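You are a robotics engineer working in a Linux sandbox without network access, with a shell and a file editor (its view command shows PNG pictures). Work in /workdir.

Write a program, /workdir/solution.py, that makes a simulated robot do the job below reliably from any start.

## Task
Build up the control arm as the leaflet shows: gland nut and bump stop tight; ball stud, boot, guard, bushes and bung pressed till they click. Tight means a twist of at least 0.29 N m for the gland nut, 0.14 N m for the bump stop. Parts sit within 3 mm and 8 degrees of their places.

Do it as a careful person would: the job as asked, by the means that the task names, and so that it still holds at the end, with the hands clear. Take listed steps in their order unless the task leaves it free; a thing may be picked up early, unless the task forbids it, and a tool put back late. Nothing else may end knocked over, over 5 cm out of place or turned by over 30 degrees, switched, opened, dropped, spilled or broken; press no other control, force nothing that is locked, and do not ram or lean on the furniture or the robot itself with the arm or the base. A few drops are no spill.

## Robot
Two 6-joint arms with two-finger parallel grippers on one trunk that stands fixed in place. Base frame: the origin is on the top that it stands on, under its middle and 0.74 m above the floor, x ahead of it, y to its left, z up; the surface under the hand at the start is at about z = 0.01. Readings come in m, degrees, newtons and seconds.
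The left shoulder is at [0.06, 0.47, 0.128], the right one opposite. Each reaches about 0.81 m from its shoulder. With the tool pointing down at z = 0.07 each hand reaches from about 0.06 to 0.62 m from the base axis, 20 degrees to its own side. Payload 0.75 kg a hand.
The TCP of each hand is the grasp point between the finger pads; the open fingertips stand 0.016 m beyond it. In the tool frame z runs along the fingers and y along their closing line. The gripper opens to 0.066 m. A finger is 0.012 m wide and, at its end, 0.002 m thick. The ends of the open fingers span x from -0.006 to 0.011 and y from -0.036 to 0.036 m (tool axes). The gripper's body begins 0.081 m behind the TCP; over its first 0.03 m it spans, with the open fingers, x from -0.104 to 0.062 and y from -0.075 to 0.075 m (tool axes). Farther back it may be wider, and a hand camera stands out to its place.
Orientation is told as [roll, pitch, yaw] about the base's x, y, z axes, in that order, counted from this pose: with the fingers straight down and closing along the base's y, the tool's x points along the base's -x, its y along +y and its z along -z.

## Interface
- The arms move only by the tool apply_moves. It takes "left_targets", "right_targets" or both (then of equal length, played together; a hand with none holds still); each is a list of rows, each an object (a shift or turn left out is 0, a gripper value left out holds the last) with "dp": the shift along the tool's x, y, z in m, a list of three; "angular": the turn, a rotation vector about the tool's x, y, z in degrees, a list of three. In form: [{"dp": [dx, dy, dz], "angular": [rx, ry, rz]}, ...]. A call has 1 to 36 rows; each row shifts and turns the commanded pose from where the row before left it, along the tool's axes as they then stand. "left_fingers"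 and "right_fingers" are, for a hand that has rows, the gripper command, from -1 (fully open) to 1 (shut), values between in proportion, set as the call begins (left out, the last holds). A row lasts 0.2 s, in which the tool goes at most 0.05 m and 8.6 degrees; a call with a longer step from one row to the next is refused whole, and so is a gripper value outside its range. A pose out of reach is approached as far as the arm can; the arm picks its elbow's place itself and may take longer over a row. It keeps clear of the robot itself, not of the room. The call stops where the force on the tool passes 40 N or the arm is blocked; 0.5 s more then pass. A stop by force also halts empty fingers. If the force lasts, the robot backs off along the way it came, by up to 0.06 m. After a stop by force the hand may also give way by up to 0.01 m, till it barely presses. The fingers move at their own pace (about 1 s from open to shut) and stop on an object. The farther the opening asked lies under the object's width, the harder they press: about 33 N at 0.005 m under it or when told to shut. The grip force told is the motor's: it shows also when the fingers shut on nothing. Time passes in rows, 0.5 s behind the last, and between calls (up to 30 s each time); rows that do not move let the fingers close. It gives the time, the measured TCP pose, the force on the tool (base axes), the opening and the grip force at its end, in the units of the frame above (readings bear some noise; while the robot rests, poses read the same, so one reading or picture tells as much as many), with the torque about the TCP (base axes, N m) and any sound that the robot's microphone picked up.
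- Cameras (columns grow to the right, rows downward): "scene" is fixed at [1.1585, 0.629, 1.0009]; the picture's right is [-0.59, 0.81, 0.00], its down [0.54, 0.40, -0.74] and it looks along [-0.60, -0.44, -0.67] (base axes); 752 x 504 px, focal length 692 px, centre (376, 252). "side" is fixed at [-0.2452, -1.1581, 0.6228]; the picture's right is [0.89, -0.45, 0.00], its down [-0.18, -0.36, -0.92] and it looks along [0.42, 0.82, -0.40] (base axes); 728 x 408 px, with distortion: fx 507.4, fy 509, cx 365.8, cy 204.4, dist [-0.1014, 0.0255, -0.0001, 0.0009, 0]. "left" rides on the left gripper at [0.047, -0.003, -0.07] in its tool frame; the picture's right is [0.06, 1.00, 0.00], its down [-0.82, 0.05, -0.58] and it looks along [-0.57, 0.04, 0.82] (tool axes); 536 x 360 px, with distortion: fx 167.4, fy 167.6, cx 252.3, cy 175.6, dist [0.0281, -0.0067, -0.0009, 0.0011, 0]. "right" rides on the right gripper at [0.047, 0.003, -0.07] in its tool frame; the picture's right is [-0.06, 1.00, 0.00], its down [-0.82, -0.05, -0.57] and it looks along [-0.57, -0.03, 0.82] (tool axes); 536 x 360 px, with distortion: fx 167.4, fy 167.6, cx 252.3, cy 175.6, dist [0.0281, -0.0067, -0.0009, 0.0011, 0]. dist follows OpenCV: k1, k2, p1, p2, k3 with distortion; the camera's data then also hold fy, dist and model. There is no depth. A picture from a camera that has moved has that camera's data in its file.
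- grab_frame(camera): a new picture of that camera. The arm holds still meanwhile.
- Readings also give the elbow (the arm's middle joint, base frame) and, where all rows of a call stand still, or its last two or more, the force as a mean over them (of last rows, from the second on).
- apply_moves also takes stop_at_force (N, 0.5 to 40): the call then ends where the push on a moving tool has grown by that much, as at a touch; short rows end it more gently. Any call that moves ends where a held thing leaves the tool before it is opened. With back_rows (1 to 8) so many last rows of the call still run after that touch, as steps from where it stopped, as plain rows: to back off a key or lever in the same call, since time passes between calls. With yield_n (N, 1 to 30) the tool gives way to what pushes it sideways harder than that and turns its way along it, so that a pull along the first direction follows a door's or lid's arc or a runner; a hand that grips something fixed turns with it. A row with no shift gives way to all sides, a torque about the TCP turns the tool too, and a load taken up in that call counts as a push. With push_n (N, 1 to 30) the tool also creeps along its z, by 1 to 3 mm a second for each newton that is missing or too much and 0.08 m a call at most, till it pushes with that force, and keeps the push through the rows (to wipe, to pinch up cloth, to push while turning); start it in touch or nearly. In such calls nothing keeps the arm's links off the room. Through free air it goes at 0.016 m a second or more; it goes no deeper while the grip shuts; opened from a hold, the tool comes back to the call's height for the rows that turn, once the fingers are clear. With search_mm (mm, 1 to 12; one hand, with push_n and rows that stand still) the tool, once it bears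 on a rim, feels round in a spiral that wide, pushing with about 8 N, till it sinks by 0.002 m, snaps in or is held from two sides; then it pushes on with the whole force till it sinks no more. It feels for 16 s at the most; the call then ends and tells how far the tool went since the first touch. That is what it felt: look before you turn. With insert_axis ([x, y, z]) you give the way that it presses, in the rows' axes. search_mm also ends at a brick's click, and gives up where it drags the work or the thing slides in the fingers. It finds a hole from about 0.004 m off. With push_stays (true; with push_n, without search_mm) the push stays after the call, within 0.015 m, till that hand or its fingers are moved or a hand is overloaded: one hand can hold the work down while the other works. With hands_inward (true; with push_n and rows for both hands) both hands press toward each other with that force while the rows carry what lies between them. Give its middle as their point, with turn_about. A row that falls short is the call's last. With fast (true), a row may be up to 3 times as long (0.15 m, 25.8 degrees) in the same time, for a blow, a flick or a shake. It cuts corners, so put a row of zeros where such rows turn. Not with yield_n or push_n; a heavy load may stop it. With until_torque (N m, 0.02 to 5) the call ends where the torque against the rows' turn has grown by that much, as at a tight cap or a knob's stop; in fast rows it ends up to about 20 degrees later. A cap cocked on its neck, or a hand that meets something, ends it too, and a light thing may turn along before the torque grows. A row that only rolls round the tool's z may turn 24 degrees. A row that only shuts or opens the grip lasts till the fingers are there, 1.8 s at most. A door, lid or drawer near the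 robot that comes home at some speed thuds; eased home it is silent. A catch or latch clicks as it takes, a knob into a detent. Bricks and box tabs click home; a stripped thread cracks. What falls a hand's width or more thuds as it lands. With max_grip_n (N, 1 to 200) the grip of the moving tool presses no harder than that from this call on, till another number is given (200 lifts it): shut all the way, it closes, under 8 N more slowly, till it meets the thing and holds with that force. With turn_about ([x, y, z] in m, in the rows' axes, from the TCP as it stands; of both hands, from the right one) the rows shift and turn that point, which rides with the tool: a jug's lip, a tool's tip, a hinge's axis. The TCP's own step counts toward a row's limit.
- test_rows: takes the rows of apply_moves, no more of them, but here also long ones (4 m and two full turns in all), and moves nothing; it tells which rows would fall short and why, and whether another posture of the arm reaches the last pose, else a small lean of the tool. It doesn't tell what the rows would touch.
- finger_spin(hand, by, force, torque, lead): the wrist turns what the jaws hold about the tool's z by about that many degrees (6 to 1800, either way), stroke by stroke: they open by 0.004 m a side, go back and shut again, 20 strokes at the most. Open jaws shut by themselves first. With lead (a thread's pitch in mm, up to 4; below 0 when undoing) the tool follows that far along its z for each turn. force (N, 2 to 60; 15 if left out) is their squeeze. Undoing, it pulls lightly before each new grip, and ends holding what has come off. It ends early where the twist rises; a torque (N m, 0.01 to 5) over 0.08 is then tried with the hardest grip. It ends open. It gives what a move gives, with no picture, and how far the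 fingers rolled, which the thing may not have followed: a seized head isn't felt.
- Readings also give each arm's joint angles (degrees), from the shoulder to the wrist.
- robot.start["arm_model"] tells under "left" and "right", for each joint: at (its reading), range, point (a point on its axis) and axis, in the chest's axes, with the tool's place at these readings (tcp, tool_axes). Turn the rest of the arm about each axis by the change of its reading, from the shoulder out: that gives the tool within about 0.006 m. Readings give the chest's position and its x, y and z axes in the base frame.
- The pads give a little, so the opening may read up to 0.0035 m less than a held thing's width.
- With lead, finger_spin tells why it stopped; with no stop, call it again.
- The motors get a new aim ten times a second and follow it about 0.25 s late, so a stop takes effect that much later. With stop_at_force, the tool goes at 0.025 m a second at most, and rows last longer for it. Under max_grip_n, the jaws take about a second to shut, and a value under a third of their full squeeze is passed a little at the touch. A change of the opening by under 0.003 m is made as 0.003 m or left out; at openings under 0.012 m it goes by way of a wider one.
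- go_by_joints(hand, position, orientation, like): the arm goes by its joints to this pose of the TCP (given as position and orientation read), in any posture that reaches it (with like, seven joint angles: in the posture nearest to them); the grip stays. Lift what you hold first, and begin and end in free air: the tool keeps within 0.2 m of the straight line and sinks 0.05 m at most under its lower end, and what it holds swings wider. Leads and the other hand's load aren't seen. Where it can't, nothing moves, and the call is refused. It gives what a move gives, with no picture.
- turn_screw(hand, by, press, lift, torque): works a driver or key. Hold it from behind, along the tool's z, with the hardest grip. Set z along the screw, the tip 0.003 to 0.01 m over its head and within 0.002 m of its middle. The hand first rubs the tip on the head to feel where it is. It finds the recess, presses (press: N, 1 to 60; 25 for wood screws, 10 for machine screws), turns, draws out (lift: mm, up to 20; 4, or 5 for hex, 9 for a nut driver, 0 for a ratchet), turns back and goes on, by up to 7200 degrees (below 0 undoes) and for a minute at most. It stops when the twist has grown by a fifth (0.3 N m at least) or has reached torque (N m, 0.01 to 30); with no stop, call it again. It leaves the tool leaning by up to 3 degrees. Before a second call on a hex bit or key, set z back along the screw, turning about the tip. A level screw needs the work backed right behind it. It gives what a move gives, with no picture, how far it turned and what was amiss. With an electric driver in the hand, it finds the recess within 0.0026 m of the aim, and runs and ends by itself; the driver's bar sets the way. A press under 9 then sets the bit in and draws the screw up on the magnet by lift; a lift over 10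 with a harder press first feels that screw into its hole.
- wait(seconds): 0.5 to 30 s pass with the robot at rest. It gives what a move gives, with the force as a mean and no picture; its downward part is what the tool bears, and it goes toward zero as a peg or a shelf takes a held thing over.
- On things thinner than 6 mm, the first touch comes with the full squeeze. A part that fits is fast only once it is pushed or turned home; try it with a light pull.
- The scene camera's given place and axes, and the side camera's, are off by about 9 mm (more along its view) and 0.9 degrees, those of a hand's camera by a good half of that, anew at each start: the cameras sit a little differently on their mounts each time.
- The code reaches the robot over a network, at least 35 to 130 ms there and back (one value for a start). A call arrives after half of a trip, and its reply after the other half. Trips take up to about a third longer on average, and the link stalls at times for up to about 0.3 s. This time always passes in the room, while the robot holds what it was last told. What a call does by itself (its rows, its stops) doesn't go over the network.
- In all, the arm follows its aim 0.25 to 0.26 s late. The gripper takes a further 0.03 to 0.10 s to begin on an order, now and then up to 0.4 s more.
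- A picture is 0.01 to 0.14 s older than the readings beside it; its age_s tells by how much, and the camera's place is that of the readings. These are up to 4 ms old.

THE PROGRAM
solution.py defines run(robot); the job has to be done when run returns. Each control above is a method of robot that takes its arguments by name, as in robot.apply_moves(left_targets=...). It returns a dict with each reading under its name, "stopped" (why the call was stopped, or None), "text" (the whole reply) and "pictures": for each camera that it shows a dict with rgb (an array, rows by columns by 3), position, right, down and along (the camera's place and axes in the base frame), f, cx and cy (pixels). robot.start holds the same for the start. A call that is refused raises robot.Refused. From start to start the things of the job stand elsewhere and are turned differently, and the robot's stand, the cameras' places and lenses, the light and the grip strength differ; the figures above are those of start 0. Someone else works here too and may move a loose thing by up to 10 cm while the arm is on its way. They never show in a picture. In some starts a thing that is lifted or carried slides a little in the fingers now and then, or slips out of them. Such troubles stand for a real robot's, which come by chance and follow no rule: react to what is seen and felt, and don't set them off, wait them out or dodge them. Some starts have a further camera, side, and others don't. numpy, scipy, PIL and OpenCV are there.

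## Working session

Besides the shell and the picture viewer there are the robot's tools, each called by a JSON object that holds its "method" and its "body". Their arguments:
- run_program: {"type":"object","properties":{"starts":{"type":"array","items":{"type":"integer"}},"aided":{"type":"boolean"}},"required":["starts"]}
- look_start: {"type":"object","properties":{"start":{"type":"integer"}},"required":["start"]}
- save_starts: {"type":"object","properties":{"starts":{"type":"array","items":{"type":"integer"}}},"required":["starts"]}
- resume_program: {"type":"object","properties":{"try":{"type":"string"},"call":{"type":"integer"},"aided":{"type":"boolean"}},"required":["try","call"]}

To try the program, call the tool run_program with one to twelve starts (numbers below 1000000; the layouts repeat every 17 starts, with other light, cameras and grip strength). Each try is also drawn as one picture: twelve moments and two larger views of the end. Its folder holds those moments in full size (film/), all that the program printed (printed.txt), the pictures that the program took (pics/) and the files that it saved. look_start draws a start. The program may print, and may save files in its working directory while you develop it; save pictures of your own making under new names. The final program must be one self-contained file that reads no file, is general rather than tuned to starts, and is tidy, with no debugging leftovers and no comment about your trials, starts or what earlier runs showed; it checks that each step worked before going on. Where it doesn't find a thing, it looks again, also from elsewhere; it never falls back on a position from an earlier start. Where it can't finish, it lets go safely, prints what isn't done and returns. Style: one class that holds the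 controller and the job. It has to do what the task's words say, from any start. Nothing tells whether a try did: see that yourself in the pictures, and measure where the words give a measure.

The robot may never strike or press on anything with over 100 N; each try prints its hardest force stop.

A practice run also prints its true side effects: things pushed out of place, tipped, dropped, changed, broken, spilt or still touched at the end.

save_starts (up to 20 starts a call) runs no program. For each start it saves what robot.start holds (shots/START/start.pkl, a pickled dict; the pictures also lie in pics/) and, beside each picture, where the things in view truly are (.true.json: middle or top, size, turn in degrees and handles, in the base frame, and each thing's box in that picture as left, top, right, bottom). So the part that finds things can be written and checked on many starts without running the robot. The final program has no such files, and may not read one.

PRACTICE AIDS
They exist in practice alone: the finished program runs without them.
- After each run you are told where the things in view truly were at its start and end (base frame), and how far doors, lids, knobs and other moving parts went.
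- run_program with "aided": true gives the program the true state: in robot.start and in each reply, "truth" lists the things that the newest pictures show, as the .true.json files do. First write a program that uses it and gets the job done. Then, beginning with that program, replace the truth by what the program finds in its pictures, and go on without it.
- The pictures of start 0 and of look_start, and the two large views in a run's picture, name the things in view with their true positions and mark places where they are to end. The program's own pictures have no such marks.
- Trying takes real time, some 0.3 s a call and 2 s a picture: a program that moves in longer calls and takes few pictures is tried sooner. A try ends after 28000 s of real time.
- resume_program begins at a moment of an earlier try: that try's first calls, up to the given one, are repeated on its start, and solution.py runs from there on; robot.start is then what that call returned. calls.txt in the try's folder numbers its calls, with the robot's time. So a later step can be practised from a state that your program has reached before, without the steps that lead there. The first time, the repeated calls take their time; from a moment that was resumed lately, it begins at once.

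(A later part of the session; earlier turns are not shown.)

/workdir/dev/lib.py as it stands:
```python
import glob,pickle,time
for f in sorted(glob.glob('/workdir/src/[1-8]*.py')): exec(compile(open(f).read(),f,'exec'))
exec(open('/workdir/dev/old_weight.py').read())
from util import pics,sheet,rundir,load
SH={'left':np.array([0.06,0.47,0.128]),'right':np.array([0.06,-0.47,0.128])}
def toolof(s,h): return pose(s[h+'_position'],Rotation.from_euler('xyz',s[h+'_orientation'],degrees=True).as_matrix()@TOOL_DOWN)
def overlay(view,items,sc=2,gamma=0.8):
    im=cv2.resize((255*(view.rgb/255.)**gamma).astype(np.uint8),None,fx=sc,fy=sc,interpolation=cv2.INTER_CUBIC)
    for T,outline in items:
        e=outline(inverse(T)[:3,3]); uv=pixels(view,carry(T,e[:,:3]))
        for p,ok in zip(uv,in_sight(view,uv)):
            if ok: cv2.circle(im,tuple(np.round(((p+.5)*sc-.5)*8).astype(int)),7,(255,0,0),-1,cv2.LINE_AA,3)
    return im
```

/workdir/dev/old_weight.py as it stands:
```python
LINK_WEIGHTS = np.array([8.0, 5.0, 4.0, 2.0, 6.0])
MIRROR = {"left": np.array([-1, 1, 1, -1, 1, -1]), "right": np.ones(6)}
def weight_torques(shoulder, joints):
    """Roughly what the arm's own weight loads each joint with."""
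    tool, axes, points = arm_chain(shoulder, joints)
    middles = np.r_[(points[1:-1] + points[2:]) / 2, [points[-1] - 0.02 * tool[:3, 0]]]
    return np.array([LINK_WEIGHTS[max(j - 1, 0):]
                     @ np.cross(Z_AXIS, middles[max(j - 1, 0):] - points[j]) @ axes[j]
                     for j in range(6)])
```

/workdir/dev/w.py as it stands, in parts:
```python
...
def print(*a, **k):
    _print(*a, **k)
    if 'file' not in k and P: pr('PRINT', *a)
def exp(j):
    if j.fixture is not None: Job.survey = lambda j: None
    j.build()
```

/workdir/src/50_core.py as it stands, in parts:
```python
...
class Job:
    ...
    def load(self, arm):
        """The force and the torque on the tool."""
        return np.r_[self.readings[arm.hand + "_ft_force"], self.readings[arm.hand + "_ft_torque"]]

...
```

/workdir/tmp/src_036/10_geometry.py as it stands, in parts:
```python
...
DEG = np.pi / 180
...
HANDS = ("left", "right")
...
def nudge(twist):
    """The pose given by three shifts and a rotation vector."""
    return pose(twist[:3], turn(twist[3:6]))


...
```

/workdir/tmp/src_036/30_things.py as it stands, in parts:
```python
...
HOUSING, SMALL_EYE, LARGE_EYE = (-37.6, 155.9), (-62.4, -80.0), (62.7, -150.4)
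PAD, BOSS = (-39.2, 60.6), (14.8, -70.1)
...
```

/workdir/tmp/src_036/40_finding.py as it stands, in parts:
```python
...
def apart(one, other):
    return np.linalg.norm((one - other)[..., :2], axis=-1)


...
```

View /workdir/runs/039_start40/film.png

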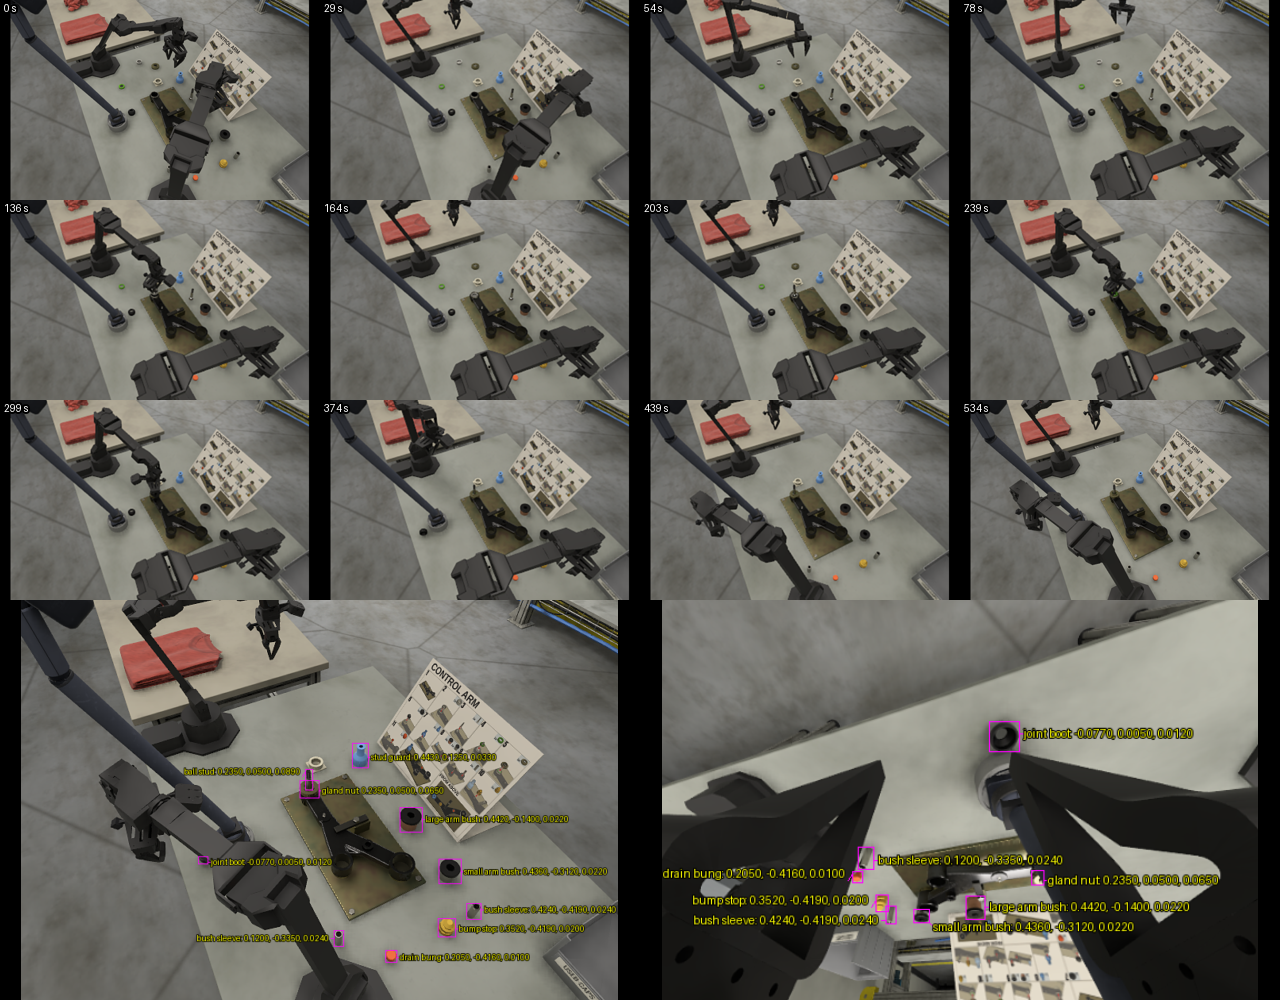

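```bash
cd /workdir/dev; grep -n "PRINT\|CHECKPOINT" ../runs/039_start46/out.txt | cut -c1-110 | head -20; n=$(grep -m1 "PRINT gland" ../runs/039_start46/out.txt | sed 's/^\[\([0-9]*\).*/\1/'); W=190 ./lg 39 46 $((n-22)) $((n+32))
```

```text
31:[54 84s] CHECKPOINT 54 STEP ball cup
69:[89 163s] CHECKPOINT 89 STEP ball stud
84:[102 178s] PRINT ball stud: it slipped out of the fingers; trying again
125:[142 240s] CHECKPOINT 142 STEP bearing ring
171:[185 293s] CHECKPOINT 185 STEP gland nut
244:[255 388s] PRINT gland nut: the left arm stopped: stopped in row 1 (left hand): the held thing left the to
277:[287 428s] PRINT gland nut: the left arm stopped: stopped in row 2 (left hand): the held thing left the to
315:[324 473s] PRINT gland nut: the left arm stopped: stopped in row 2 (left hand): the held thing left the to
347:[355 512s] PRINT gland nut: the left arm stopped: stopped in row 2 (left hand): the held thing left the to
370:[377 542s] PRINT gland nut: the left arm stopped: stopped in row 2 (left hand): the held thing left the to
392:[398 572s] PRINT gland nut: the left arm stopped: stopped in row 3 (left hand): the held thing left the to
422:[427 610s] PRINT gland nut: the left arm stopped: stopped in row 3 (left hand): the held thing left the to
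462:[466 658s] PRINT gland nut: the left arm stopped: stopped in row 2 (left hand): the held thing left the to
493:[496 695s] PRINT gland nut: the left arm stopped: stopped in row 3 (left hand): the held thing left the to
555:[557 762s] CHECKPOINT 557 STEP joint boot
628:[625 847s] CHECKPOINT 625 STEP stud guard
671:[665 893s] CHECKPOINT 665 STEP large arm bush
687:[679 911s] PRINT large arm bush: it slipped out of the fingers; trying again
737:[728 983s] CHECKPOINT 728 STEP small arm bush
775:[763 1028s] CHECKPOINT 763 STEP bush sleeve
[233 357s] . l screw/shut tip [-0.4 -2.8 68.8 0.1 -0.2] w50.8 F [-2.4, 3.1, 0.3] Tz 0.0 q6 -149.9 
[234 358s] . l screw/shut tip [-0.4 -2.8 68.8 0.1 -0.1] w50.8 F [-1.9, 2.8, 0.2] Tz -0.02 q6 -149.9 
[235 362s] . l screw/roll tip [1.3 1.5 68. -0.1 0.5] w50.2 F [-1.8, 2.6, 0.3] Tz 0.01 q6 129.4 
[236 363s] . l screw tip [0.9 1. 68. -0.2 0.4] w66.0 F [-1.8, 3.1, 0.3] Tz 0.01 q6 129.8 
[237 366s] . l screw/roll tip [0.6 -2.7 67.9 0.3 -0.1] w66.0 F [1.1, -1.9, 0.5] Tz 0.02 q6 -149.4 
[238 367s] . l screw tip [-0.2 -3.5 67.1 0.1 -0.4] w66.0 F [1.0, -1.4, 1.1] Tz -0.05 q6 -149.6 
[239 368s] . l screw tip [-0.5 -2.7 66.2 -0. -0.2] w66.0 F [-0.7, 0.6, 0.7] Tz 0.0 q6 -149.6 
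[240 369s] . l screw/shut tip [-0.9 -2.1 65.1 -0.2 0.1] w51.8 F [-1.7, 1.9, 3.8] Tz 0.01 q6 -149.6 
[241 370s] . l screw/shut tip [-0.9 -2.1 65.1 -0.2 0.1] w51.8 F [-2.7, 2.3, 3.5] Tz 0.04 q6 -149.6 
[242 374s] . l screw/roll tip [2.3 1.4 63.6 -0.2 0.4] w51.8 F [-2.6, 2.6, -0.2] Tz 0.05 q6 129.6 
[243 375s] . l screw tip [2.4 1.4 63.6 -0.1 0.4] w65.7 F [-1.0, 1.9, 0.5] Tz 0.0 q6 129.9 
[244 378s] . l screw/roll tip [0.4 -0.7 63.6 -0.2 0.4] w65.7 F [0.3, 1.1, 0.2] Tz -0.03 q6 -149.1 
[245 378s] . l screw tip [0.4 -0.8 63.5 -0.2 0.4] w65.7 F [-2.6, 3.0, 0.7] Tz 0.0 q6 -149.2 
[246 379s] . l screw tip [0.7 -2.3 64. -0.1 -0.] w65.7 F [-1.5, 1.6, 0.4] Tz 0.02 q6 -149.4 
[247 381s] . l screw/shut tip [-0.2 -5.3 63.5 -0. -0.5] w51.2 F [0.8, -1.9, 1.3] Tz -0.01 q6 -149.4 
[248 381s] . l screw/shut tip [-0.2 -5.3 63.5 -0. -0.5] w51.2 F [1.3, -1.2, 0.5] Tz 0.03 q6 -149.4 
[249 382s] . l screw/roll tip [-7.6 -10.8 64.4 0.1 -0.9] w47.9 F [2.8, -6.6, -3.4] Tz -0.11 q6 -118.9 {'stopped': 'row 3 (left hand): the torque grew by the amount asked; the commanded pose 
[250 383s] . l screw/tighten tip [-7.5 -11.1 64.4 0.1 -0.9] w46.9 F [1.6, -5.8, -3.2] Tz -0.12 q6 -119.7 
[251 384s] . l screw/tighten/roll tip [-8. -11.4 64.5 -0. -1.1] w46.5 F [-0.2, -3.6, -5.1] Tz 0.04 q6 -118.1 
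[252 385s] . l screw/tighten/roll tip [-8.7 -12.1 64.3 -0. -1.1] w46.2 F [-0.4, -5.1, -4.9] Tz 0.1 q6 -116.4 
[253 386s] . l screw/tighten/roll tip [-9.2 -12.5 64.4 0. -1.1] w45.5 F [1.0, -6.1, 1.0] Tz 0.24 q6 -114.5 
[254 387s] . l screw/tighten/roll tip [-13.8 -14.6 64.1 -0.2 -1.2] w40.6 F [-1.1, -6.4, -0.5] Tz -0.25 q6 -109.6 
[255 388s] . l screw/tighten/roll tip [-19.2 -23.1 66.3 0.2 -2.2] w0.0 F [1.3, -2.0, 0.5] Tz 0.01 q6 -107.4 {'stopped': 'row 1 (left hand): the held thing left the tool; the commanded pose i
[255 388s] PRINT gland nut: the left arm stopped: stopped in row 1 (left hand): the held thing left the tool; the commanded pose is now the measured one; trying again
[256 389s] . l back_off/let_go tip [316.5 25.2 65.1 0.3 -2.3] w9.9 F [-0.2, 0.2, -0.7] 
[257 391s] . l back_off/let_go/lift tip [317.1 26.5 159.4 -0.1 -1.4] w9.9 F [-0.4, 1.2, -2.3] 
[258 395s] . l hover/travel tip [334.7 49.3 175.5 -0.3 0.2] w9.9 F [0.4, 0.9, -2.3] 
[259 397s] . l hover tip [337.6 49. 150.8 0.1 -0.2] w9.9 F [4.1, -5.9, 0.6] 
[260 397s] local [0.9 -1.3 -0.9 -0.3 0.1] 0.68/145
[261 398s] . l screw/relax/exert tip [3.8 -2.3 152.1 0.6 -1.1] w9.9 F [2.8, -4.4, -0.4] Tz 0.03 q6 5.0 
[262 399s] . l screw tip [3.6 -2.7 152.6 0.6 -1.2] w66.0 F [2.5, -3.0, -0.8] Tz -0.02 q6 5.0 
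[263 401s] . l screw/roll tip [5. -7.5 153.9 0.7 -1.4] w66.0 F [3.6, -5.5, 0.5] Tz -0.01 q6 -149.6 
[264 402s] . l screw/sink tip [2.4 -1.8 146.5 0.1 -0.1] w66.0 F [3.8, -5.6, 0.2] Tz 0.02 q6 -150.0 
[265 404s] . l screw/sink tip [1.2 -1.7 134.3 0.2 -0.1] w66.0 F [3.7, -5.3, 0.7] Tz 0.0 q6 -150.0 
[266 405s] . l screw/sink tip [-0.2 -2.4 120.1 0.1 -0.4] w66.0 F [1.8, -3.6, 1.0] Tz 0.01 q6 -149.6 
[267 407s] . l screw/sink tip [-0.2 -2.9 105.8 0.5 -0.8] w66.0 F [1.4, -1.8, 1.4] Tz -0.02 q6 -149.6 
[268 408s] . l screw/sink tip [-0.3 -2.7 87.1 0. -0.1] w66.0 F [-0.3, -0.1, 1.2] Tz 0.02 q6 -149.7 
[269 409s] . l screw/sink tip [0. -2.6 77.7 -0.1 -0.1] w66.0 F [1.0, -0.8, 2.0] Tz -0.01 q6 -149.7 
[270 410s] . l screw/sink tip [1.5 -1.1 74.1 0.2 0.3] w66.0 F [-0.1, -0.5, 1.7] Tz -0.04 q6 -150.1 
[271 411s] . l screw tip [0.6 -2.2 68.2 -0.1 0.2] w66.0 F [0.5, -0.5, 1.7] Tz 0.0 q6 -149.5 
[272 412s] . l screw tip [0.9 -2.5 66.4 -0. 0.1] w66.0 F [-0.2, -0.8, 0.8] Tz 0.0 q6 -149.9 
[273 413s] . l screw/shut tip [-1.1 -2.7 64.1 -0.1 0.2] w51.8 F [1.3, -2.6, 2.2] Tz -0.01 q6 -149.9 
[274 414s] . l screw/shut tip [-1.1 -2.7 64.1 -0.1 0.2] w51.8 F [1.4, -2.4, 2.7] Tz -0.05 q6 -149.9 
[275 415s] . l screw/roll tip [-1.2 -6.3 63.9 0.4 -0.5] w50.8 F [3.5, -7.2, -3.7] Tz -0.26 q6 -147.1 {'stopped': 'row 2 (left hand): the torque grew by the amount asked; the commanded pose i
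[276 416s] . l screw/roll tip [1.9 -8.7 65.4 0.9 -1.1] w50.2 F [6.4, -9.7, -5.2] Tz -0.36 q6 -164.4 
[277 417s] . l screw/relax/exert tip [2. -8.7 65.4 0.9 -1.1] w50.2 F [-1.5, 2.4, 2.3] Tz -0.2 q6 -164.8 
[278 418s] . l screw tip [3.7 -9.3 65.5 1.1 -1.3] w66.0 F [-0.5, 1.2, 0.5] Tz 0.06 q6 -166.5 
[279 419s] . l screw/roll tip [3.4 -9.9 65.5 1.2 -1.5] w66.0 F [0.4, 0.5, 0.0] Tz -0.03 q6 -150.4 
[280 420s] . l screw tip [-0.6 -2.7 65.4 -0. 0.4] w66.0 F [-2.0, 2.0, -1.3] Tz 0.04 q6 -150.0 
[281 421s] . l screw tip [0.7 -2. 65.6 -0.2 0.2] w66.0 F [2.6, -2.8, -0.5] Tz -0.02 q6 -149.7 
[282 422s] . l screw/shut tip [-1.1 -3.3 65.6 -0.5 -0.1] w51.5 F [0.8, -2.4, -0.1] Tz -0.01 q6 -149.5 
[283 423s] . l screw/shut tip [-1.1 -3.3 65.6 -0.5 -0.1] w51.5 F [0.8, -3.2, -0.2] Tz -0.04 q6 -149.5 
[284 424s] . l screw/roll tip [-1.3 -9.1 66.9 0.2 -1.] w48.8 F [3.2, -5.3, 0.2] Tz -0.24 q6 -145.3 {'stopped': 'row 2 (left hand): the torque grew by the amount asked; the commanded pose is
[285 425s] . l screw/roll tip [2.1 -11. 67.4 0.8 -1.7] w48.2 F [6.7, -9.8, -6.7] Tz -0.35 q6 -164.0 
[286 427s] . l screw/relax/exert tip [6.9 -18.8 68.9 1.8 -3.5] w38.0 F [6.0, -11.5, -1.4] Tz 0.03 q6 -166.6 
[287 428s] . l screw/relax/exert tip [6.5 -22.6 70.5 2. -4.3] w21.1 F [-1.8, 0.8, -0.3] Tz 0.0 q6 -166.5 {'stopped': 'row 2 (left hand): the held thing left the tool; the commanded pose is n
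[287 428s] PRINT gland nut: the left arm stopped: stopped in row 2 (left hand): the held thing left the tool; the commanded pose is now the measured one; trying again
```

```bash
cd /workdir/dev; grep -n "PRINT\|CHECKPOINT\|passed\|40 N" ../runs/039_start34/out.txt | cut -c1-230 | head -30
```

```text
31:[54 87s] CHECKPOINT 54 STEP ball cup
67:[87 154s] CHECKPOINT 87 STEP ball stud
100:[117 189s] CHECKPOINT 117 STEP bearing ring
141:[155 232s] CHECKPOINT 155 STEP gland nut
147:[159 237s] PRINT gland nut: it is no longer there; trying again
442:[543 1172s] CHECKPOINT 543 STEP joint boot
482:[580 1216s] CHECKPOINT 580 STEP stud guard
524:[619 1261s] CHECKPOINT 619 STEP large arm bush
570:[662 1314s] CHECKPOINT 662 STEP small arm bush
612:[701 1356s] CHECKPOINT 701 STEP bush sleeve
651:[737 1393s] CHECKPOINT 737 STEP bush sleeve
692:[775 1434s] CHECKPOINT 775 STEP bump stop
740:[819 1482s]   . r install/engage/press part [-0.5  0.2 60.9  0.6  0.4] w32.8 F [0.2, 1.0, -0.6] {'push_n': 4} {'stopped': 'row 1 (right hand): the force on the tool passed its limit at 40 N (the readi
741:[820 1483s]   . r finish/screw/shut tip [-0.6  0.2 65.3 -0.5  0.4] w33.0 F [0.9, 1.1, 0.4] Tz 0.01 q6 -4.4  {'stops so far': '1, the hardest at 40 N'}
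742:[821 1485s]   . r finish/screw/roll tip [ 0.   2.5 65.3 -0.6 -0. ] w33.0 F [-2.9, -4.7, 1.4] Tz 0.0 q6 129.8  {'stops so far': '1, the hardest at 40 N'}
743:[822 1486s]   . r finish/screw tip [ 0.1  2.6 65.3 -0.6  0.1] w49.1 F [-0.9, -2.0, -0.3] Tz -0.01 q6 129.9  {'stops so far': '1, the hardest at 40 N'}
744:[823 1489s]   . r finish/screw/roll tip [ 2.7  1.9 65.2 -0.6  0.2] w49.1 F [-1.2, -1.4, -0.2] Tz -0.01 q6 -149.5  {'stops so far': '1, the hardest at 40 N'}
745:[824 1490s]   . r finish/screw tip [ 3.8  1.4 65.3 -0.2 -0.1] w49.1 F [1.3, 2.7, 0.1] Tz -0.05 q6 -149.7  {'stops so far': '1, the hardest at 40 N'}
746:[825 1490s]   . r finish/screw tip [ 2.2  1.1 62.7 -0.3 -0.2] w49.1 F [2.3, 4.0, 0.2] Tz 0.01 q6 -149.5  {'stops so far': '1, the hardest at 40 N'}
747:[826 1492s]   . r finish/screw/shut tip [ 0.8  1.5 61.3 -0.1 -0.2] w32.8 F [1.4, 3.0, 0.3] Tz 0.01 q6 -149.3  {'stops so far': '1, the hardest at 40 N'}
748:[827 1493s]   . r finish/screw/shut tip [ 0.8  1.5 61.3 -0.  -0.2] w32.8 F [1.2, 2.8, -0.7] Tz -0.03 q6 -149.2  {'stops so far': '1, the hardest at 40 N'}
749:[828 1497s]   . r finish/screw/roll tip [-0.4  2.2 60.8  0.3 -0.2] w32.8 F [2.9, 3.7, -0.1] Tz 0.02 q6 129.7  {'stops so far': '1, the hardest at 40 N'}
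750:[829 1498s]   . r finish/screw tip [-1.9  1.3 61.1 -0.  -0.5] w48.8 F [1.1, 0.5, -1.6] Tz 0.0 q6 130.3  {'stops so far': '1, the hardest at 40 N'}
751:[830 1501s]   . r finish/screw/roll tip [ 0.3  0.7 61.6  0.1 -0.4] w48.8 F [2.6, 3.5, 0.5] Tz 0.03 q6 -149.5  {'stops so far': '1, the hardest at 40 N'}
752:[831 1502s]   . r finish/screw tip [-0.1  0.1 60.9 -0.1 -0.4] w48.8 F [1.3, 1.0, -1.7] Tz 0.01 q6 -150.1  {'stops so far': '1, the hardest at 40 N'}
753:[832 1503s]   . r finish/screw tip [ 2.1  0.4 63.4 -0.2 -0. ] w48.8 F [1.3, 1.4, -1.7] Tz -0.01 q6 -150.1  {'stops so far': '1, the hardest at 40 N'}
754:[833 1504s]   . r finish/screw/shut tip [ 0.9  1.6 63.6 -0.3  0.1] w32.1 F [0.3, 1.4, -4.8] Tz 0.04 q6 -150.2  {'stops so far': '1, the hardest at 40 N'}
755:[834 1505s]   . r finish/screw/shut tip [ 0.9  1.6 63.6 -0.3  0.1] w32.1 F [0.6, 1.3, -3.7] Tz 0.01 q6 -150.2  {'stops so far': '1, the hardest at 40 N'}
756:[835 1509s]   . r finish/screw/roll tip [-0.4  2.4 63.2 -0.2  0. ] w32.1 F [-0.2, 0.7, -4.1] Tz 0.08 q6 129.5  {'stops so far': '1, the hardest at 40 N'}
757:[836 1510s]   . r finish/screw tip [-0.5  2.9 64.5 -0.3  0.1] w49.1 F [-0.3, -0.6, -0.5] Tz 0.01 q6 130.0  {'stops so far': '1, the hardest at 40 N'}
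```

```bash
cd /workdir/dev; grep survey ../runs/039_start46/out.txt | tail -1 | cut -c1-250; W=120 ./lg 39 46 198 233; W=130 ./lg 39 46 496 557 'shut|roll|local|probe|let_go'
```

```text
[54 84s] survey [ 373.6 -105.8    0.     0.     0.    -0. ] leaflet [ 608.  -102.     0.     0.     0.    -3.4] (5, array([-0.8, -0. ,  0.1,  2.6,  0.5, -1.5])) (5, array([ 0.1,  0. ,  0.4, -0. ,  0.8,  4.6]))
[198 309s] . l hover/travel part [335.5 50.6 186.4 -0.7 0.6] w51.5 F [-3.2, 5.1, -3.9] 
[199 311s] . l hover part [336.6 47.1 155.4 -0.4 0.6] w51.5 F [0.3, -0.4, 1.0] 
[200 311s] inhand 0.77/52 [-0.1, 0.1, -0.1, 0.1, -0.1, 0.0] grip 3.5 at [0.337, 0.047, 0.164] [([0.336, 0.047, 0.164], 1
[200 311s] local [0.5 -1.3 -1.3 -0.3 0.] 0.94/209
[201 312s] . l engage/sink part [0.8 0.9 146.5 -0.1 -0.3] w51.5 F [1.6, 0.0, 0.7] 
[202 313s] . l engage/sink part [0.4 -0.1 139.2 0.1 -0.] w51.5 F [0.8, -1.8, 1.4] 
[203 314s] . l engage/sink part [0.4 -0.1 138.1 0.1 -0.] w51.5 F [0.1, -1.0, 0.3] 
[204 315s] . l engage/press part [0.7 -0.7 122.7 -0. 0.1] w51.5 F [-0.4, -0.5, 0.2] {'push_n': 4} 
[205 316s] . l engage/sink part [0.5 -0.3 115.8 0.2 -0.1] w51.5 F [1.4, 0.2, 0.1] 
[206 317s] . l engage/sink part [0.2 0.5 100.1 -0. 0.] w51.5 F [1.2, -1.0, 0.1] 
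[207 319s] . l engage/sink part [0.8 -0.9 80.6 -0.1 0.1] w51.5 F [1.0, -0.7, 0.4] 
[208 320s] . l engage/sink part [0. 0.1 70. 0.1 -0.] w51.5 F [0.4, -0.2, 0.4] 
[209 321s] . l engage/sink part [0.4 -0.2 65.6 0.1 -0.] w51.5 F [0.5, -1.6, 0.7] 
[210 323s] . l engage/press part [0.4 0.2 62.6 0. 0.] w51.5 F [-1.3, 1.4, 2.9] {'push_n': 4} 
[211 324s] . l screw/shut tip [0.8 -0.2 66.1 -0.1 -0.1] w51.8 F [-1.0, 2.7, -0.7] Tz -0.01 q6 -9.6 
[212 326s] . l screw/roll tip [-3.5 0.3 65.1 -1. 1.] w51.8 F [0.9, -1.7, 2.5] Tz -0.09 q6 96.0 {'stopped': 'row 6 (left 
[213 328s] . l screw/roll tip [-0.1 1. 65.5 -0.6 0.2] w51.8 F [4.5, -4.0, 1.0] Tz 0.01 q6 -23.8 
[214 329s] . l screw/relax/exert tip [0.5 0.2 66.6 -0.2 0.4] w51.8 F [-1.3, 4.6, -2.8] Tz -0.02 q6 -24.4 
[215 330s] . l screw tip [-1.6 -1. 66.9 -0.3 0.2] w65.7 F [-1.1, 0.7, -0.4] Tz 0.01 q6 -24.3 
[216 332s] . l screw/roll tip [1. -5.6 67.4 -0.1 -0.1] w65.7 F [-0.1, -1.1, -0.1] Tz -0.05 q6 -149.7 
[217 333s] . l screw tip [-0.2 -3.7 63.5 -0.3 0.3] w65.7 F [3.3, -4.5, 0.0] Tz -0.02 q6 -149.8 
[218 334s] . l screw tip [-0.5 -2.2 67. 0.1 0.1] w65.7 F [4.3, -4.6, 0.4] Tz 0.03 q6 -149.9 
[219 335s] . l screw/shut tip [-0.8 -2.1 67.2 -0. 0.1] w51.5 F [1.6, -2.7, 1.0] Tz 0.0 q6 -149.7 
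[220 336s] . l screw/shut tip [-0.7 -2.1 67.3 -0. -0.] w51.5 F [1.3, -1.7, -0.2] Tz 0.02 q6 -149.6 
[221 340s] . l screw/roll tip [2.4 1.4 67. 0.1 0.1] w51.2 F [1.3, -3.5, -1.5] Tz 0.05 q6 129.1 
[222 341s] . l screw tip [1.9 1.6 67.2 -0.2 0.2] w66.0 F [0.1, -0.9, -1.7] Tz 0.04 q6 129.6 
[223 344s] . l screw/roll tip [1.1 -1.4 68.9 0.2 -0.1] w66.0 F [2.5, -3.8, 0.3] Tz -0.03 q6 -149.3 
[224 345s] . l screw tip [1.2 -1.8 68.5 0.2 -0.2] w66.0 F [2.4, -2.7, 0.2] Tz -0.02 q6 -149.6 
[225 346s] . l screw tip [0.6 -1.7 68.6 -0. -0.2] w66.0 F [0.0, -0.6, -1.3] Tz -0.05 q6 -149.5 
[226 347s] . l screw/shut tip [-0.9 -1.7 68.7 -0.2 -0.1] w52.1 F [-1.3, 2.3, -0.3] Tz 0.06 q6 -149.7 
[227 348s] . l screw/shut tip [-0.9 -1.6 68.7 -0.2 -0.] w52.1 F [-1.1, 1.5, -0.4] Tz 0.08 q6 -149.6 
[228 350s] . l screw/roll tip [2. 1.5 68.1 -0. 0.1] w51.8 F [0.1, 0.4, -2.4] Tz 0.04 q6 129.3 
[229 352s] . l screw tip [1.8 1. 68.2 -0.1 -0.] w66.0 F [1.5, -0.1, 0.4] Tz 0.0 q6 130.1 
[230 354s] . l screw/roll tip [-0. -1.6 68.8 -0. -0.1] w66.0 F [0.5, -1.6, 0.3] Tz 0.04 q6 -149.6 
[231 355s] . l screw tip [0.5 -2.2 68.8 0.1 -0.3] w66.0 F [0.2, -0.3, 0.8] Tz 0.01 q6 -149.9 
[232 356s] . l screw tip [0.4 -2.5 68.7 0.1 -0.3] w66.0 F [-1.5, 3.2, -0.7] Tz 0.02 q6 -149.9 
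[233 357s] . l screw/shut tip [-0.4 -2.8 68.8 0.1 -0.2] w50.8 F [-2.4, 3.1, 0.3] Tz 0.0 q6 -149.9 
[496 695s] . l screw/roll tip [-0.4 -2.7 70.3 -0.1 -0.1] w31.4 F [0.7, 4.4, 0.0] Tz 0.02 q6 -151.6 {'stopped': 'row 3 (left hand):
[497 696s] . l back_off/let_go tip [333. 43. 69.1 -0.1 -0.3] w40.9 F [0.6, -1.1, 1.2] 
[498 698s] . l back_off/let_go/lift tip [332.9 43. 157.8 -0.7 0.4] w40.9 F [0.5, 0.0, -2.0] 
[501 705s] local [0.8 -1.3 -0.5 -0.1 0.1] 0.65/251
[504 709s] . l screw/roll tip [4.6 -8.5 156.6 1. -1.7] w66.0 F [3.1, -5.5, 1.6] Tz 0.0 q6 -149.5 
[514 722s] . l screw/shut tip [-1.2 -1.8 65.2 -0.3 0.1] w51.8 F [-1.8, 0.8, 0.6] Tz -0.01 q6 -149.7 
[515 722s] . l screw/shut tip [-1.2 -1.8 65.2 -0.3 0.1] w51.8 F [-2.9, 1.1, -0.1] Tz 0.05 q6 -149.7 
[516 723s] . l screw/roll tip [-1.4 -0.8 65.2 -0.3 0.4] w50.8 F [1.3, 0.5, 6.1] Tz -0.13 q6 -147.7 {'stopped': 'row 2 (left hand):
[517 724s] . l screw/roll tip [-0.8 -0.7 65.3 -0.4 0.3] w50.5 F [0.9, -0.3, -0.2] Tz -0.05 q6 -165.3 
[519 726s] . l screw/roll tip [-0.4 -1.3 65.3 -0.1 0.2] w65.7 F [0.3, 0.9, 0.5] Tz -0.03 q6 -150.4 
[522 729s] . l screw/shut tip [-0.6 -3.8 67. -0. -0.2] w51.2 F [1.2, -0.2, 0.6] Tz -0.03 q6 -150.0 
[523 729s] . l screw/shut tip [-0.6 -3.8 67. -0. -0.2] w51.2 F [0.3, -1.2, -0.4] Tz 0.02 q6 -150.0 
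[524 730s] . l screw/roll tip [-9.7 -11.6 69.5 -0.2 -0.9] w40.9 F [-1.4, 0.3, 5.6] Tz 0.01 q6 -123.6 {'stopped': 'row 3 (left hand
[525 732s] . l screw/roll tip [3.9 -14.4 71.9 1.2 -2.6] w18.5 F [11.1, -16.6, -3.9] Tz -0.12 q6 -164.4 
[528 735s] . l screw/roll tip [7. -19. 73.8 2.2 -3.8] w66.0 F [-0.9, 2.3, -0.2] Tz -0.02 q6 -150.3 
[531 739s] . l screw/shut tip [-1.1 -1.1 65.6 -0.5 0.3] w51.8 F [0.6, -1.9, 0.7] Tz 0.05 q6 -150.0 
[532 740s] . l screw/shut tip [-1.1 -1.1 65.6 -0.5 0.3] w51.8 F [-0.3, -1.5, -0.1] Tz 0.02 q6 -150.0 
[533 741s] . l screw/roll tip [-1.5 -1.5 65.6 -0.2 0.3] w50.5 F [-1.4, 1.7, -0.4] Tz -0.14 q6 -147.9 {'stopped': 'row 2 (left hand
[535 742s] . l screw/tighten/roll tip [-1.5 -1.8 65.6 -0.3 0.2] w50.2 F [1.0, -1.0, 1.4] Tz 0.11 q6 -147.6 
[536 743s] . l screw/tighten/roll tip [-1.6 -1.8 65.5 -0.4 0.2] w50.2 F [0.8, -2.3, 2.5] Tz 0.17 q6 -145.4 
[537 744s] . l screw/tighten/roll tip [-1.7 -1.9 65.5 -0.4 0.1] w50.2 F [1.2, -2.3, 2.4] Tz 0.22 q6 -143.3 
[538 745s] . l screw/tighten/roll tip [-1.8 -1.9 65.5 -0.4 0.1] w50.2 F [0.4, -2.2, 1.7] Tz 0.29 q6 -141.0 
[539 745s] . l screw/tighten/roll tip [-2. -1.9 65.5 -0.4 0.1] w50.2 F [0.3, -1.7, 1.5] Tz 0.32 q6 -138.8 
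[540 746s] . l screw/tighten/roll tip [-2. -1.9 65.5 -0.3 0.1] w50.2 F [0.6, -1.9, 1.3] Tz 0.35 q6 -136.6 
[541 747s] . l screw/tighten/roll tip [-2.1 -1.8 65.5 -0.3 0.1] w50.2 F [0.8, -1.4, 1.1] Tz 0.37 q6 -134.5 
[542 748s] . l screw/tighten/roll tip [-2.2 -1.7 65.5 -0.3 0.2] w50.2 F [-0.4, -2.2, 1.2] Tz 0.47 q6 -132.5 
[543 748s] . l screw/tighten/roll tip [-2.3 -1.6 65.4 -0.4 0.1] w50.2 F [0.7, -1.3, 2.1] Tz 0.52 q6 -130.3 
[544 749s] . l let_go tip [-2.3 -1.6 65.4 -0.4 0.1] w66.0 F [-0.2, 0.8, -0.5] 
[545 750s] . l let_go/lift tip [-3.4 1.2 81.1 -1.1 1.5] w66.0 F [0.1, 0.0, -1.9] 
[546 752s] . l probe tip [0.4 -2.9 88.8 0.2 -0.5] w38.0 F [3.8, -5.2, 0.9] 
[547 752s] . l probe tip [0.4 -2.9 88.9 0.2 -0.5] w38.0 F [3.1, -5.0, 0.0] 
[548 753s] . l probe/sink tip [0.2 -1.3 82.4 0.3 -0.4] w38.0 F [3.2, -5.7, 0.3] 
[549 754s] . l probe/sink tip [-0.1 -0.5 78.9 0.3 -0.3] w38.0 F [2.6, -3.2, 0.8] 
[550 755s] . l probe/sink tip [-0.1 -0.2 78.6 0.3 -0.2] w38.0 F [0.3, -0.7, 2.1] 
[551 756s] . l probe/sink tip [1.7 1.1 75.8 -0.1 -0.2] w38.0 F [-0.3, -0.7, 0.6] 
[552 757s] . l probe/sink tip [1.4 1.3 72.1 -0.3 0.1] w38.0 F [-0.2, 1.3, 0.6] 
[553 758s] . l probe/sink tip [2. -0.3 69.2 0.2 -0.3] w38.6 F [0.6, 2.1, 12.1] 
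[554 759s] . l probe/let_go/relax/exert tip [1.8 -0.2 69.5 0.3 -0.2] w38.3 F [-1.3, 1.7, -0.3] 
[555 760s] . l probe/let_go tip [2.1 -0.3 69.6 0.3 -0.2] w42.2 F [-1.2, 1.2, 0.2] 
[556 761s] . l probe/let_go/lift tip [2.7 -1.1 146.2 -0.1 0.5] w42.2 F [1.0, -0.2, -1.8] 
```

```bash
cd /workdir/dev; W=200 ./lg 39 34 155 160;  W=200 ./lg 39 34 160 500 'INSPECT|scan|plan|close' ; W=420 ./lg 39 34 816 819
```

```text
[155 232s] . l lift tip [1.9 -2.5 158.3 -0.2 -0.] w28.6 F [-0.3, -0.3, -1.6] 
[155 232s] CHECKPOINT 155 STEP gland nut
[155 232s] plan gnut(0.555,0.163)0.87 left move cost 21.0 lean 20 q [-32. 39. 74. 1. 47. -3.]
[156 235s] . l approach/travel tip [556.9 162.4 86.7 17.8 -11.1] w65.8 F [0.2, -0.2, 0.4] 
[157 235s] scan + gnut(0.554,0.161)0.83 -
[158 237s] . l pick tip [553.7 159.9 29.2 16.7 -9.8] w65.8 F [0.4, 0.4, 1.0] 
[159 237s] close gnut(0.552,0.161)0.18 lift -0.2 [([0.609, 0.164, 0.009], 0)]
[159 237s] PRINT gland nut: it is no longer there; trying again
[160 238s] . l back_off/let_go tip [553.8 159.9 28.9 16.7 -9.8] w65.8 F [0.4, -0.3, 0.8] 
[165 247s] scan + gnut(0.642,0.165)0.81 nnest(0.416,0.170)0.65 -
[165 247s] INSPECT [554. 161.] None [([0.641, 0.166, 0.009], 0)]
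[173 265s] scan + sguard(0.453,0.298)0.98 gnut(0.643,0.165)0.80 nnest(0.414,0.170)0.77 -
[173 265s] INSPECT [643. 165.] None [([0.641, 0.166, 0.009], 0)]
[182 305s] scan + -
[182 305s] INSPECT [345. 15.] None [([0.641, 0.166, 0.009], 0)] 0/0:0.00/0 90/12:0.00/0 90/60:0.00/0 90/168:0.00/0 90/-156:0.00/0
[191 329s] scan + nnest(0.413,0.170)0.66 -
[191 329s] INSPECT [394. 74.] None [([0.641, 0.166, 0.009], 0)] 90/179:0.00/0 90/168:0.39/-13 90/16:0.34/-50 90/-10:0.31/-50 0/0:0.30/-66
[200 358s] scan + nnest(0.413,0.170)0.62 -
[200 358s] INSPECT [319. 75.] None [([0.641, 0.166, 0.009], 0)] 90/-156:0.00/0 90/-60:0.00/0 180/0:0.00/0 90/-87:0.50/-22 0/0:0.45/-24
[256 468s] scan + jboot(0.553,0.426)0.99 dbung(0.328,-0.486)0.99 sbush(0.122,-0.224)0.95 lbush(0.435,-0.456)0.95 sguard(0.454,0.298)0.90 bstop(0.216,-0.480)0.86 bsleeve(0.370,-0.368)0.85 gnut(0.642,0.
[258 507s] INSPECT [642. 165.] None [([0.641, 0.166, 0.009], 0)]
[266 521s] scan + jboot(0.553,0.427)0.91 -
[266 521s] INSPECT [573. 576.] None [([0.641, 0.166, 0.009], 0)] 90/-110:0.35/-75 90/70:0.35/-80 0/0:0.26/-99 180/-0:0.27/-107 90/125:0.27/-108
[275 549s] scan + jboot(0.552,0.427)0.93 -
[275 549s] INSPECT [521. 559.] None [([0.641, 0.166, 0.009], 0)] 90/132:0.30/-83 90/-105:0.28/-86 0/0:0.29/-88 90/-46:0.25/-101 180/0:0.28/-110
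[284 580s] scan + -
[284 580s] INSPECT [273. -154.] None [([0.641, 0.166, 0.009], 0)] 0/0:0.00/0 90/12:0.00/0 90/96:0.00/0 90/168:0.00/0 90/-168:0.00/0
[341 692s] scan + sbush(0.123,-0.225)1.00 dbung(0.329,-0.487)0.99 jboot(0.552,0.426)0.97 lbush(0.434,-0.456)0.94 sguard(0.454,0.298)0.90 gnut(0.642,0.165)0.86 bstop(0.215,-0.481)0.84 bsleeve(0.271,-0.
[342 729s] INSPECT [642. 165.] None [([0.641, 0.166, 0.009], 0)]
[350 746s] scan + -
[350 746s] INSPECT [525. 585.] None [([0.641, 0.166, 0.009], 0)] 90/-107:0.31/-75 90/132:0.33/-85 0/0:0.30/-85 90/-48:0.37/-92 90/69:0.30/-94
[359 773s] scan + -
[359 773s] INSPECT [560. 613.] None [([0.641, 0.166, 0.009], 0)] 90/-114:0.36/-72 0/0:0.30/-83 90/83:0.28/-98 90/-54:0.30/-99 90/131:0.28/-103
[369 822s] scan + -
[369 822s] INSPECT [-106. 441.] None [([0.641, 0.166, 0.009], 0)] 90/36:0.33/-47 90/-65:0.29/-48 0/0:0.28/-49 90/89:0.30/-51 90/115:0.26/-54
[378 861s] scan + -
[378 861s] INSPECT [40. 371.] None [([0.641, 0.166, 0.009], 0)] 90/-86:0.43/-38 90/89:0.43/-41 90/-126:0.34/-75 90/49:0.31/-78
[434 971s] scan + sbush(0.122,-0.225)0.98 dbung(0.329,-0.488)0.98 lbush(0.435,-0.456)0.97 jboot(0.553,0.426)0.96 sguard(0.453,0.297)0.88 bsleeve(0.371,-0.369)0.87 bstop(0.216,-0.482)0.87 nnest(0.415,0
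[438 1015s] scan + gnut(0.642,0.164)0.80 -
[438 1015s] INSPECT [641. 165.] gnut(0.642,0.164)0.80 [([0.641, 0.166, 0.009], 0)] 0/0:0.80/16 180/0:0.63/3 90/176:0.54/-5 90/-8:0.49/-10 90/-12:0.48/-11
[438 1015s] plan gnut(0.642,0.164)0.80 left move cost 23.5 lean 30 q [-27. 49. 58. -2. 43. 4.]
[441 1019s] close gnut(0.641,0.164)0.86 lift 0.6 [([0.641, 0.166, 0.009], 0)]
[451 1031s] scan + -
[469 1062s] scan + jboot(0.551,0.426)0.95 sguard(0.453,0.298)0.85 gnut(0.462,0.400)0.81 -
[469 1062s] INSPECT [460. 400.] gnut(0.462,0.400)0.81 [([0.462, 0.4, 0.009], 0)] 0/0:0.81/67 180/0:0.45/-57 90/154:0.33/-93 90/-14:0.32/-99 90/-97:0.31/-100
[469 1062s] plan gnut(0.462,0.400)0.81 left fit cost 1.2 lean 0 q [-10. 21. 103. 0. 56. -10.]
[472 1076s] close gnut(0.461,0.400)0.91 lift -0.0 [([0.462, 0.4, 0.009], 0)]
[816 1480s] . r hover part [335.7 -42. 79.3 -0.6 -0.2] w32.8 F [0.8, 0.2, 1.6] 
[817 1480s] inhand 0.83/51 [0.3, 0.0, -0.0, 0.0, 0.4, 0.0] grip 4.4 at [0.335, -0.042, 0.099] [([0.336, -0.043, 0.099], 1)]
[817 1480s] local [-0.7 -1.1 0.6 -0.3 -0.1] 0.75/116
[818 1481s] . r engage/sink part [-0.6 0.1 62.1 0.6 0.7] w32.8 F [1.9, 3.9, 0.6] 
[819 1482s] . r engage/press part [-0.5 0.2 60.9 0.6 0.4] w32.8 F [0.2, 1.0, -0.6] {'push_n': 4} {'stopped': 'row 1 (right hand): the force on the tool passed its limit at 40 N (the readi
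```

```bash
cd /workdir/dev; cat > /tmp/a.py <<'E'
from lib import *
import re
L=pickle.load(open('/workdir/runs/039_start34/log.pkl','rb'))
for e in L:
    if e['n']==819 and 'reply' in e: print(e['reply']['stopped'])
del L
out=[]
for f in sorted(glob.glob('/workdir/runs/0[23]*/out.txt')):
    prev=None; step=None; ds={}
    fx=None
    for l in open(f):
        m=re.search(r'survey \[\s*([-\d.]+)\s+([-\d.]+)',l)
        if m: fx=np.array([float(m[1]),float(m[2])])
        if 'CHECKPOINT' in l: step=l.split('STEP ')[1].strip()
        m=re.search(r'\. (\w) finish/screw/(shut|roll) tip \[\s*([-\d.]+)\s+([-\d.]+).* q6 ([-\d.]+)(.*)',l)
        if m and fx is not None:
            cur=(m[2],complex(float(m[3]),float(m[4])),float(m[5]))
            if prev and prev[0]=='shut' and cur[0]=='roll' and prev[2]<-140 and cur[2]>120:
                p=fx+(HOUSING if step=='gland nut' else PAD)-(60,470 if m[1]=='l' else -470); b=np.arctan2(p[1],p[0])+np.pi
                e0,e1=np.exp(1j*(b-prev[2]*DEG)),np.exp(1j*(b-cur[2]*DEG))
                d=(cur[1]-prev[1])/(e0-e1)+2; ds.setdefault(step,[]).append(d.real)
            prev=cur
    for k,v in ds.items(): out.append((k,np.mean(v),np.std(v),f[14:25]))
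for k in ('gland nut','bump stop'):
    v=np.array([o[1:3] for o in out if o[0]==k]); print(k,len(v),v.mean(0),v[:,0].std(),np.sort(v[:,0]).round(1))
print([o for o in out if o[3].startswith('039_start46')])
E
PYTHONPATH=. python3 /tmp/a.py; grep -l "screw.*held thing left" ../runs/*/out.txt; grep -n "def find_things" -A45 ../src/40_finding.py | head -120
```

```text
../runs/032_start38/out.txt
../runs/039_start46/out.txt
133:def find_things(views, points, wanted, count):
134-    """The likeliest places, among points, of things that are each given by name and attitudes."""
135-    middles = points + 6 * MM * Z_AXIS
136-    points = points[np.any([covered(view, middles) for view in views], 0)
137-                    & ~np.any([bare(view, middles) for view in views], 0)]
138-    if not len(points):
139-        return []
140-    numbers = np.unique(np.floor(points / 0.06), axis=0, return_inverse=True)[1].ravel()
141-    tiles = [numbers == number for number in np.unique(numbers)]
142-    merits = np.array([[covered(view, points[tile]).mean() / np.linalg.norm(view.camera[:3, 3] - points[tile].mean(0))
143-                        for tile in tiles] for view in views])
144-    sums = [np.zeros((len(ways), 2, len(points))) for _, ways in wanted]
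145-    for view, chosen in zip(views, (merits > 0) & (merits >= np.sort(merits, 0)[-4:][0])):
146-        maps = slope_maps(view, 2)
147-        for tile, ((name, ways), totals) in product(compress(tiles, chosen), zip(wanted, sums)):
148-            eye = view.camera[:3, 3] - points[tile].mean(0)
149-            for way, total in zip(ways, totals):
150-                edges = turned_outline(looks_of(name, way), carry(inverse(way), eye))[::2]
151-                total[:, tile] += rate_places(view, maps, edges, shifted(way, points[tile]))
152-    found = []
153-    for (name, ways), totals in zip(wanted, sums):
154-        ratings = totals[:, 0] / (totals[:, 1] + 0.3)
155-        found += [examine(views, name, pose(points[k]) @ ways[ratings[:, k].argmax()])
156-                  for k in best_places(points, ratings.max(0), 0.025, count, 0.3)]
157-    return found
158-
159-
160-def find_furniture(views, edges, width):
161-    """The pose, within a width along the table's far side, at which an outline lies best on the views' edges."""
162-    best = np.array([0.62, 0, 0])
163-    for counts, step, slack in (((17, int(width / 0.024), 6), 0.012, 4), ((5, 5, 4), 0.003, 2)):
164-        places = best + grid(*[np.arange(-n, n + 1) for n in counts]) * step * [1, 1, 4]
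165-        matches, shares = sum(rate_places(view, slope_maps(view, slack), edges, level_poses(places))
166-                              * (apart(places, view.camera[:3, 3]) < FARTHEST + 0.1) for view in views)
167-        best = places[np.argmax(matches / (shares + 0.5))]
168-    return on_table(*best)
169-
170-Traceback (most recent call last):
  File "/tmp/a.py", line 1, in <module>
    from lib import *
  File "/workdir/dev/lib.py", line 2, in <module>
    for f in sorted(glob.glob('/workdir/src/[1-8]*.py')): exec(compile(open(f).read(),f,'exec'))
                                                          ~~~~^^^^^^^^^^^^^^^^^^^^^^^^^^^^^^^^^^
  File "/workdir/src/10_geometry.py", line 12, in <module>
    import cv2
ModuleNotFoundError: No module named 'cv2'
```

```bash
cd /workdir/dev; cp /tmp/a.py t_orbit.py; python3 t_orbit.py; W=200 ./lg 32 38 0 2000 'screw.*held thing left'
```

```text
stopped in row 1 (right hand): the force on the tool passed its limit at 40 N (the readings are from after the stop); the commanded pose is now the measured one
gland nut 10 [-0.8305  0.6067] 0.8620580805401333 [-2.4 -2.  -1.4 -1.2 -1.  -0.2 -0.1 -0.  -0.   0.1]
bump stop 9 [-0.8859  1.0146] 0.9976651036947064 [-2.  -1.9 -1.7 -1.6 -1.3 -0.7  0.3  0.3  0.6]
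[('gland nut', np.float64(-1.4306912692213607), np.float64(0.18324705018509124), '039_start46'), ('bump stop', np.float64(-1.288044321276013), np.float64(1.908612815194463), '039_start46')]
[228 372s] . l screw/roll tip [0.3 -12.3 72.2 1. -1.6] w25.2 F [3.4, -1.6, -1.2] Tz -0.05 q6 -149.1 {'stopped': 'row 4 (left hand): the held thing left the tool; the commanded pose is now th
```

```bash
cd /workdir/dev; cat ../runs/0[23]*/out.txt | grep "tighten/roll" | grep -o " w[0-9.]* " | awk '{printf "%d\n", substr($1,2)}' | sort -n | uniq -c | tr '\n' ' '; echo; cat ../runs/0[23]*/out.txt | grep "screw/roll.*torque grew" | grep -o " w[0-9.]* " | awk '{printf "%d\n", substr($1,2)}' | sort -n | uniq -c | tr '\n' ' '; echo; cat ../runs/0[23]*/out.txt | grep "travel part" | wc -l; cat > t_high.py <<'E'
from lib import *
import collections
for f in sorted(glob.glob('/workdir/runs/039*/log.pkl')):
    L=pickle.load(open(f,'rb')); last=None; o=[]
    for e in L:
        if 'reply' not in e or 'clock' not in e['reply']: continue
        for h in HANDS:
            rows=e['args'].get(h+'_targets')
            if rows and last and last[h+'_grasp_force']>5 and last[h+'_gripper_width']>.008 and len(rows)>6 and any(r.get('dp') and any(r['dp']) for r in rows):
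                T=toolof(last,h); zs=[]; p0=T[:3,3]
                for r in rows: T=T@nudge(np.r_[r.get('dp',[0,0,0]),np.array(r.get('angular',[0,0,0]))*DEG]); zs.append(T[2,3])
                if apart(T[:3,3],p0)>.03: o.append('%d:%.0f'%(len(rows),max(zs)*1e3))
        last=e['reply']
    print(f[14:25],*o)
E
python3 t_high.py
```

```text
      1 0       6 29       3 30      46 31      11 32       1 40       1 45       2 46      11 49      49 50      39 51 
      1 30       1 31      14 32       1 33       1 35       1 36       1 39       1 40       1 41       1 47       3 48      18 50      13 51       1 52 
828
039_start26 14:165 7:191 28:200 14:196 11:195 16:195 9:202 10:155 11:156 15:179 11:152 14:155 17:106 10:122 26:164
039_start34 13:167 14:187 14:127 15:193 17:193 12:199 10:152 9:151 8:152 10:150 15:129 13:129
039_start36 12:145 7:187 13:195 11:191 11:193 10:199 13:164 11:133 14:172 7:148 14:151 15:148 9:120 18:148
039_start40 15:163 10:190 13:193 13:192 21:300
039_start43 14:166 7:189 14:195 11:195 16:194 9:200 10:151 11:153 15:178 11:151 14:153 17:103 10:120 25:163
039_start46 10:149 9:193 13:198 12:198 12:122 13:197 16:203 9:153 18:228 8:152 9:154 14:140 12:149
```

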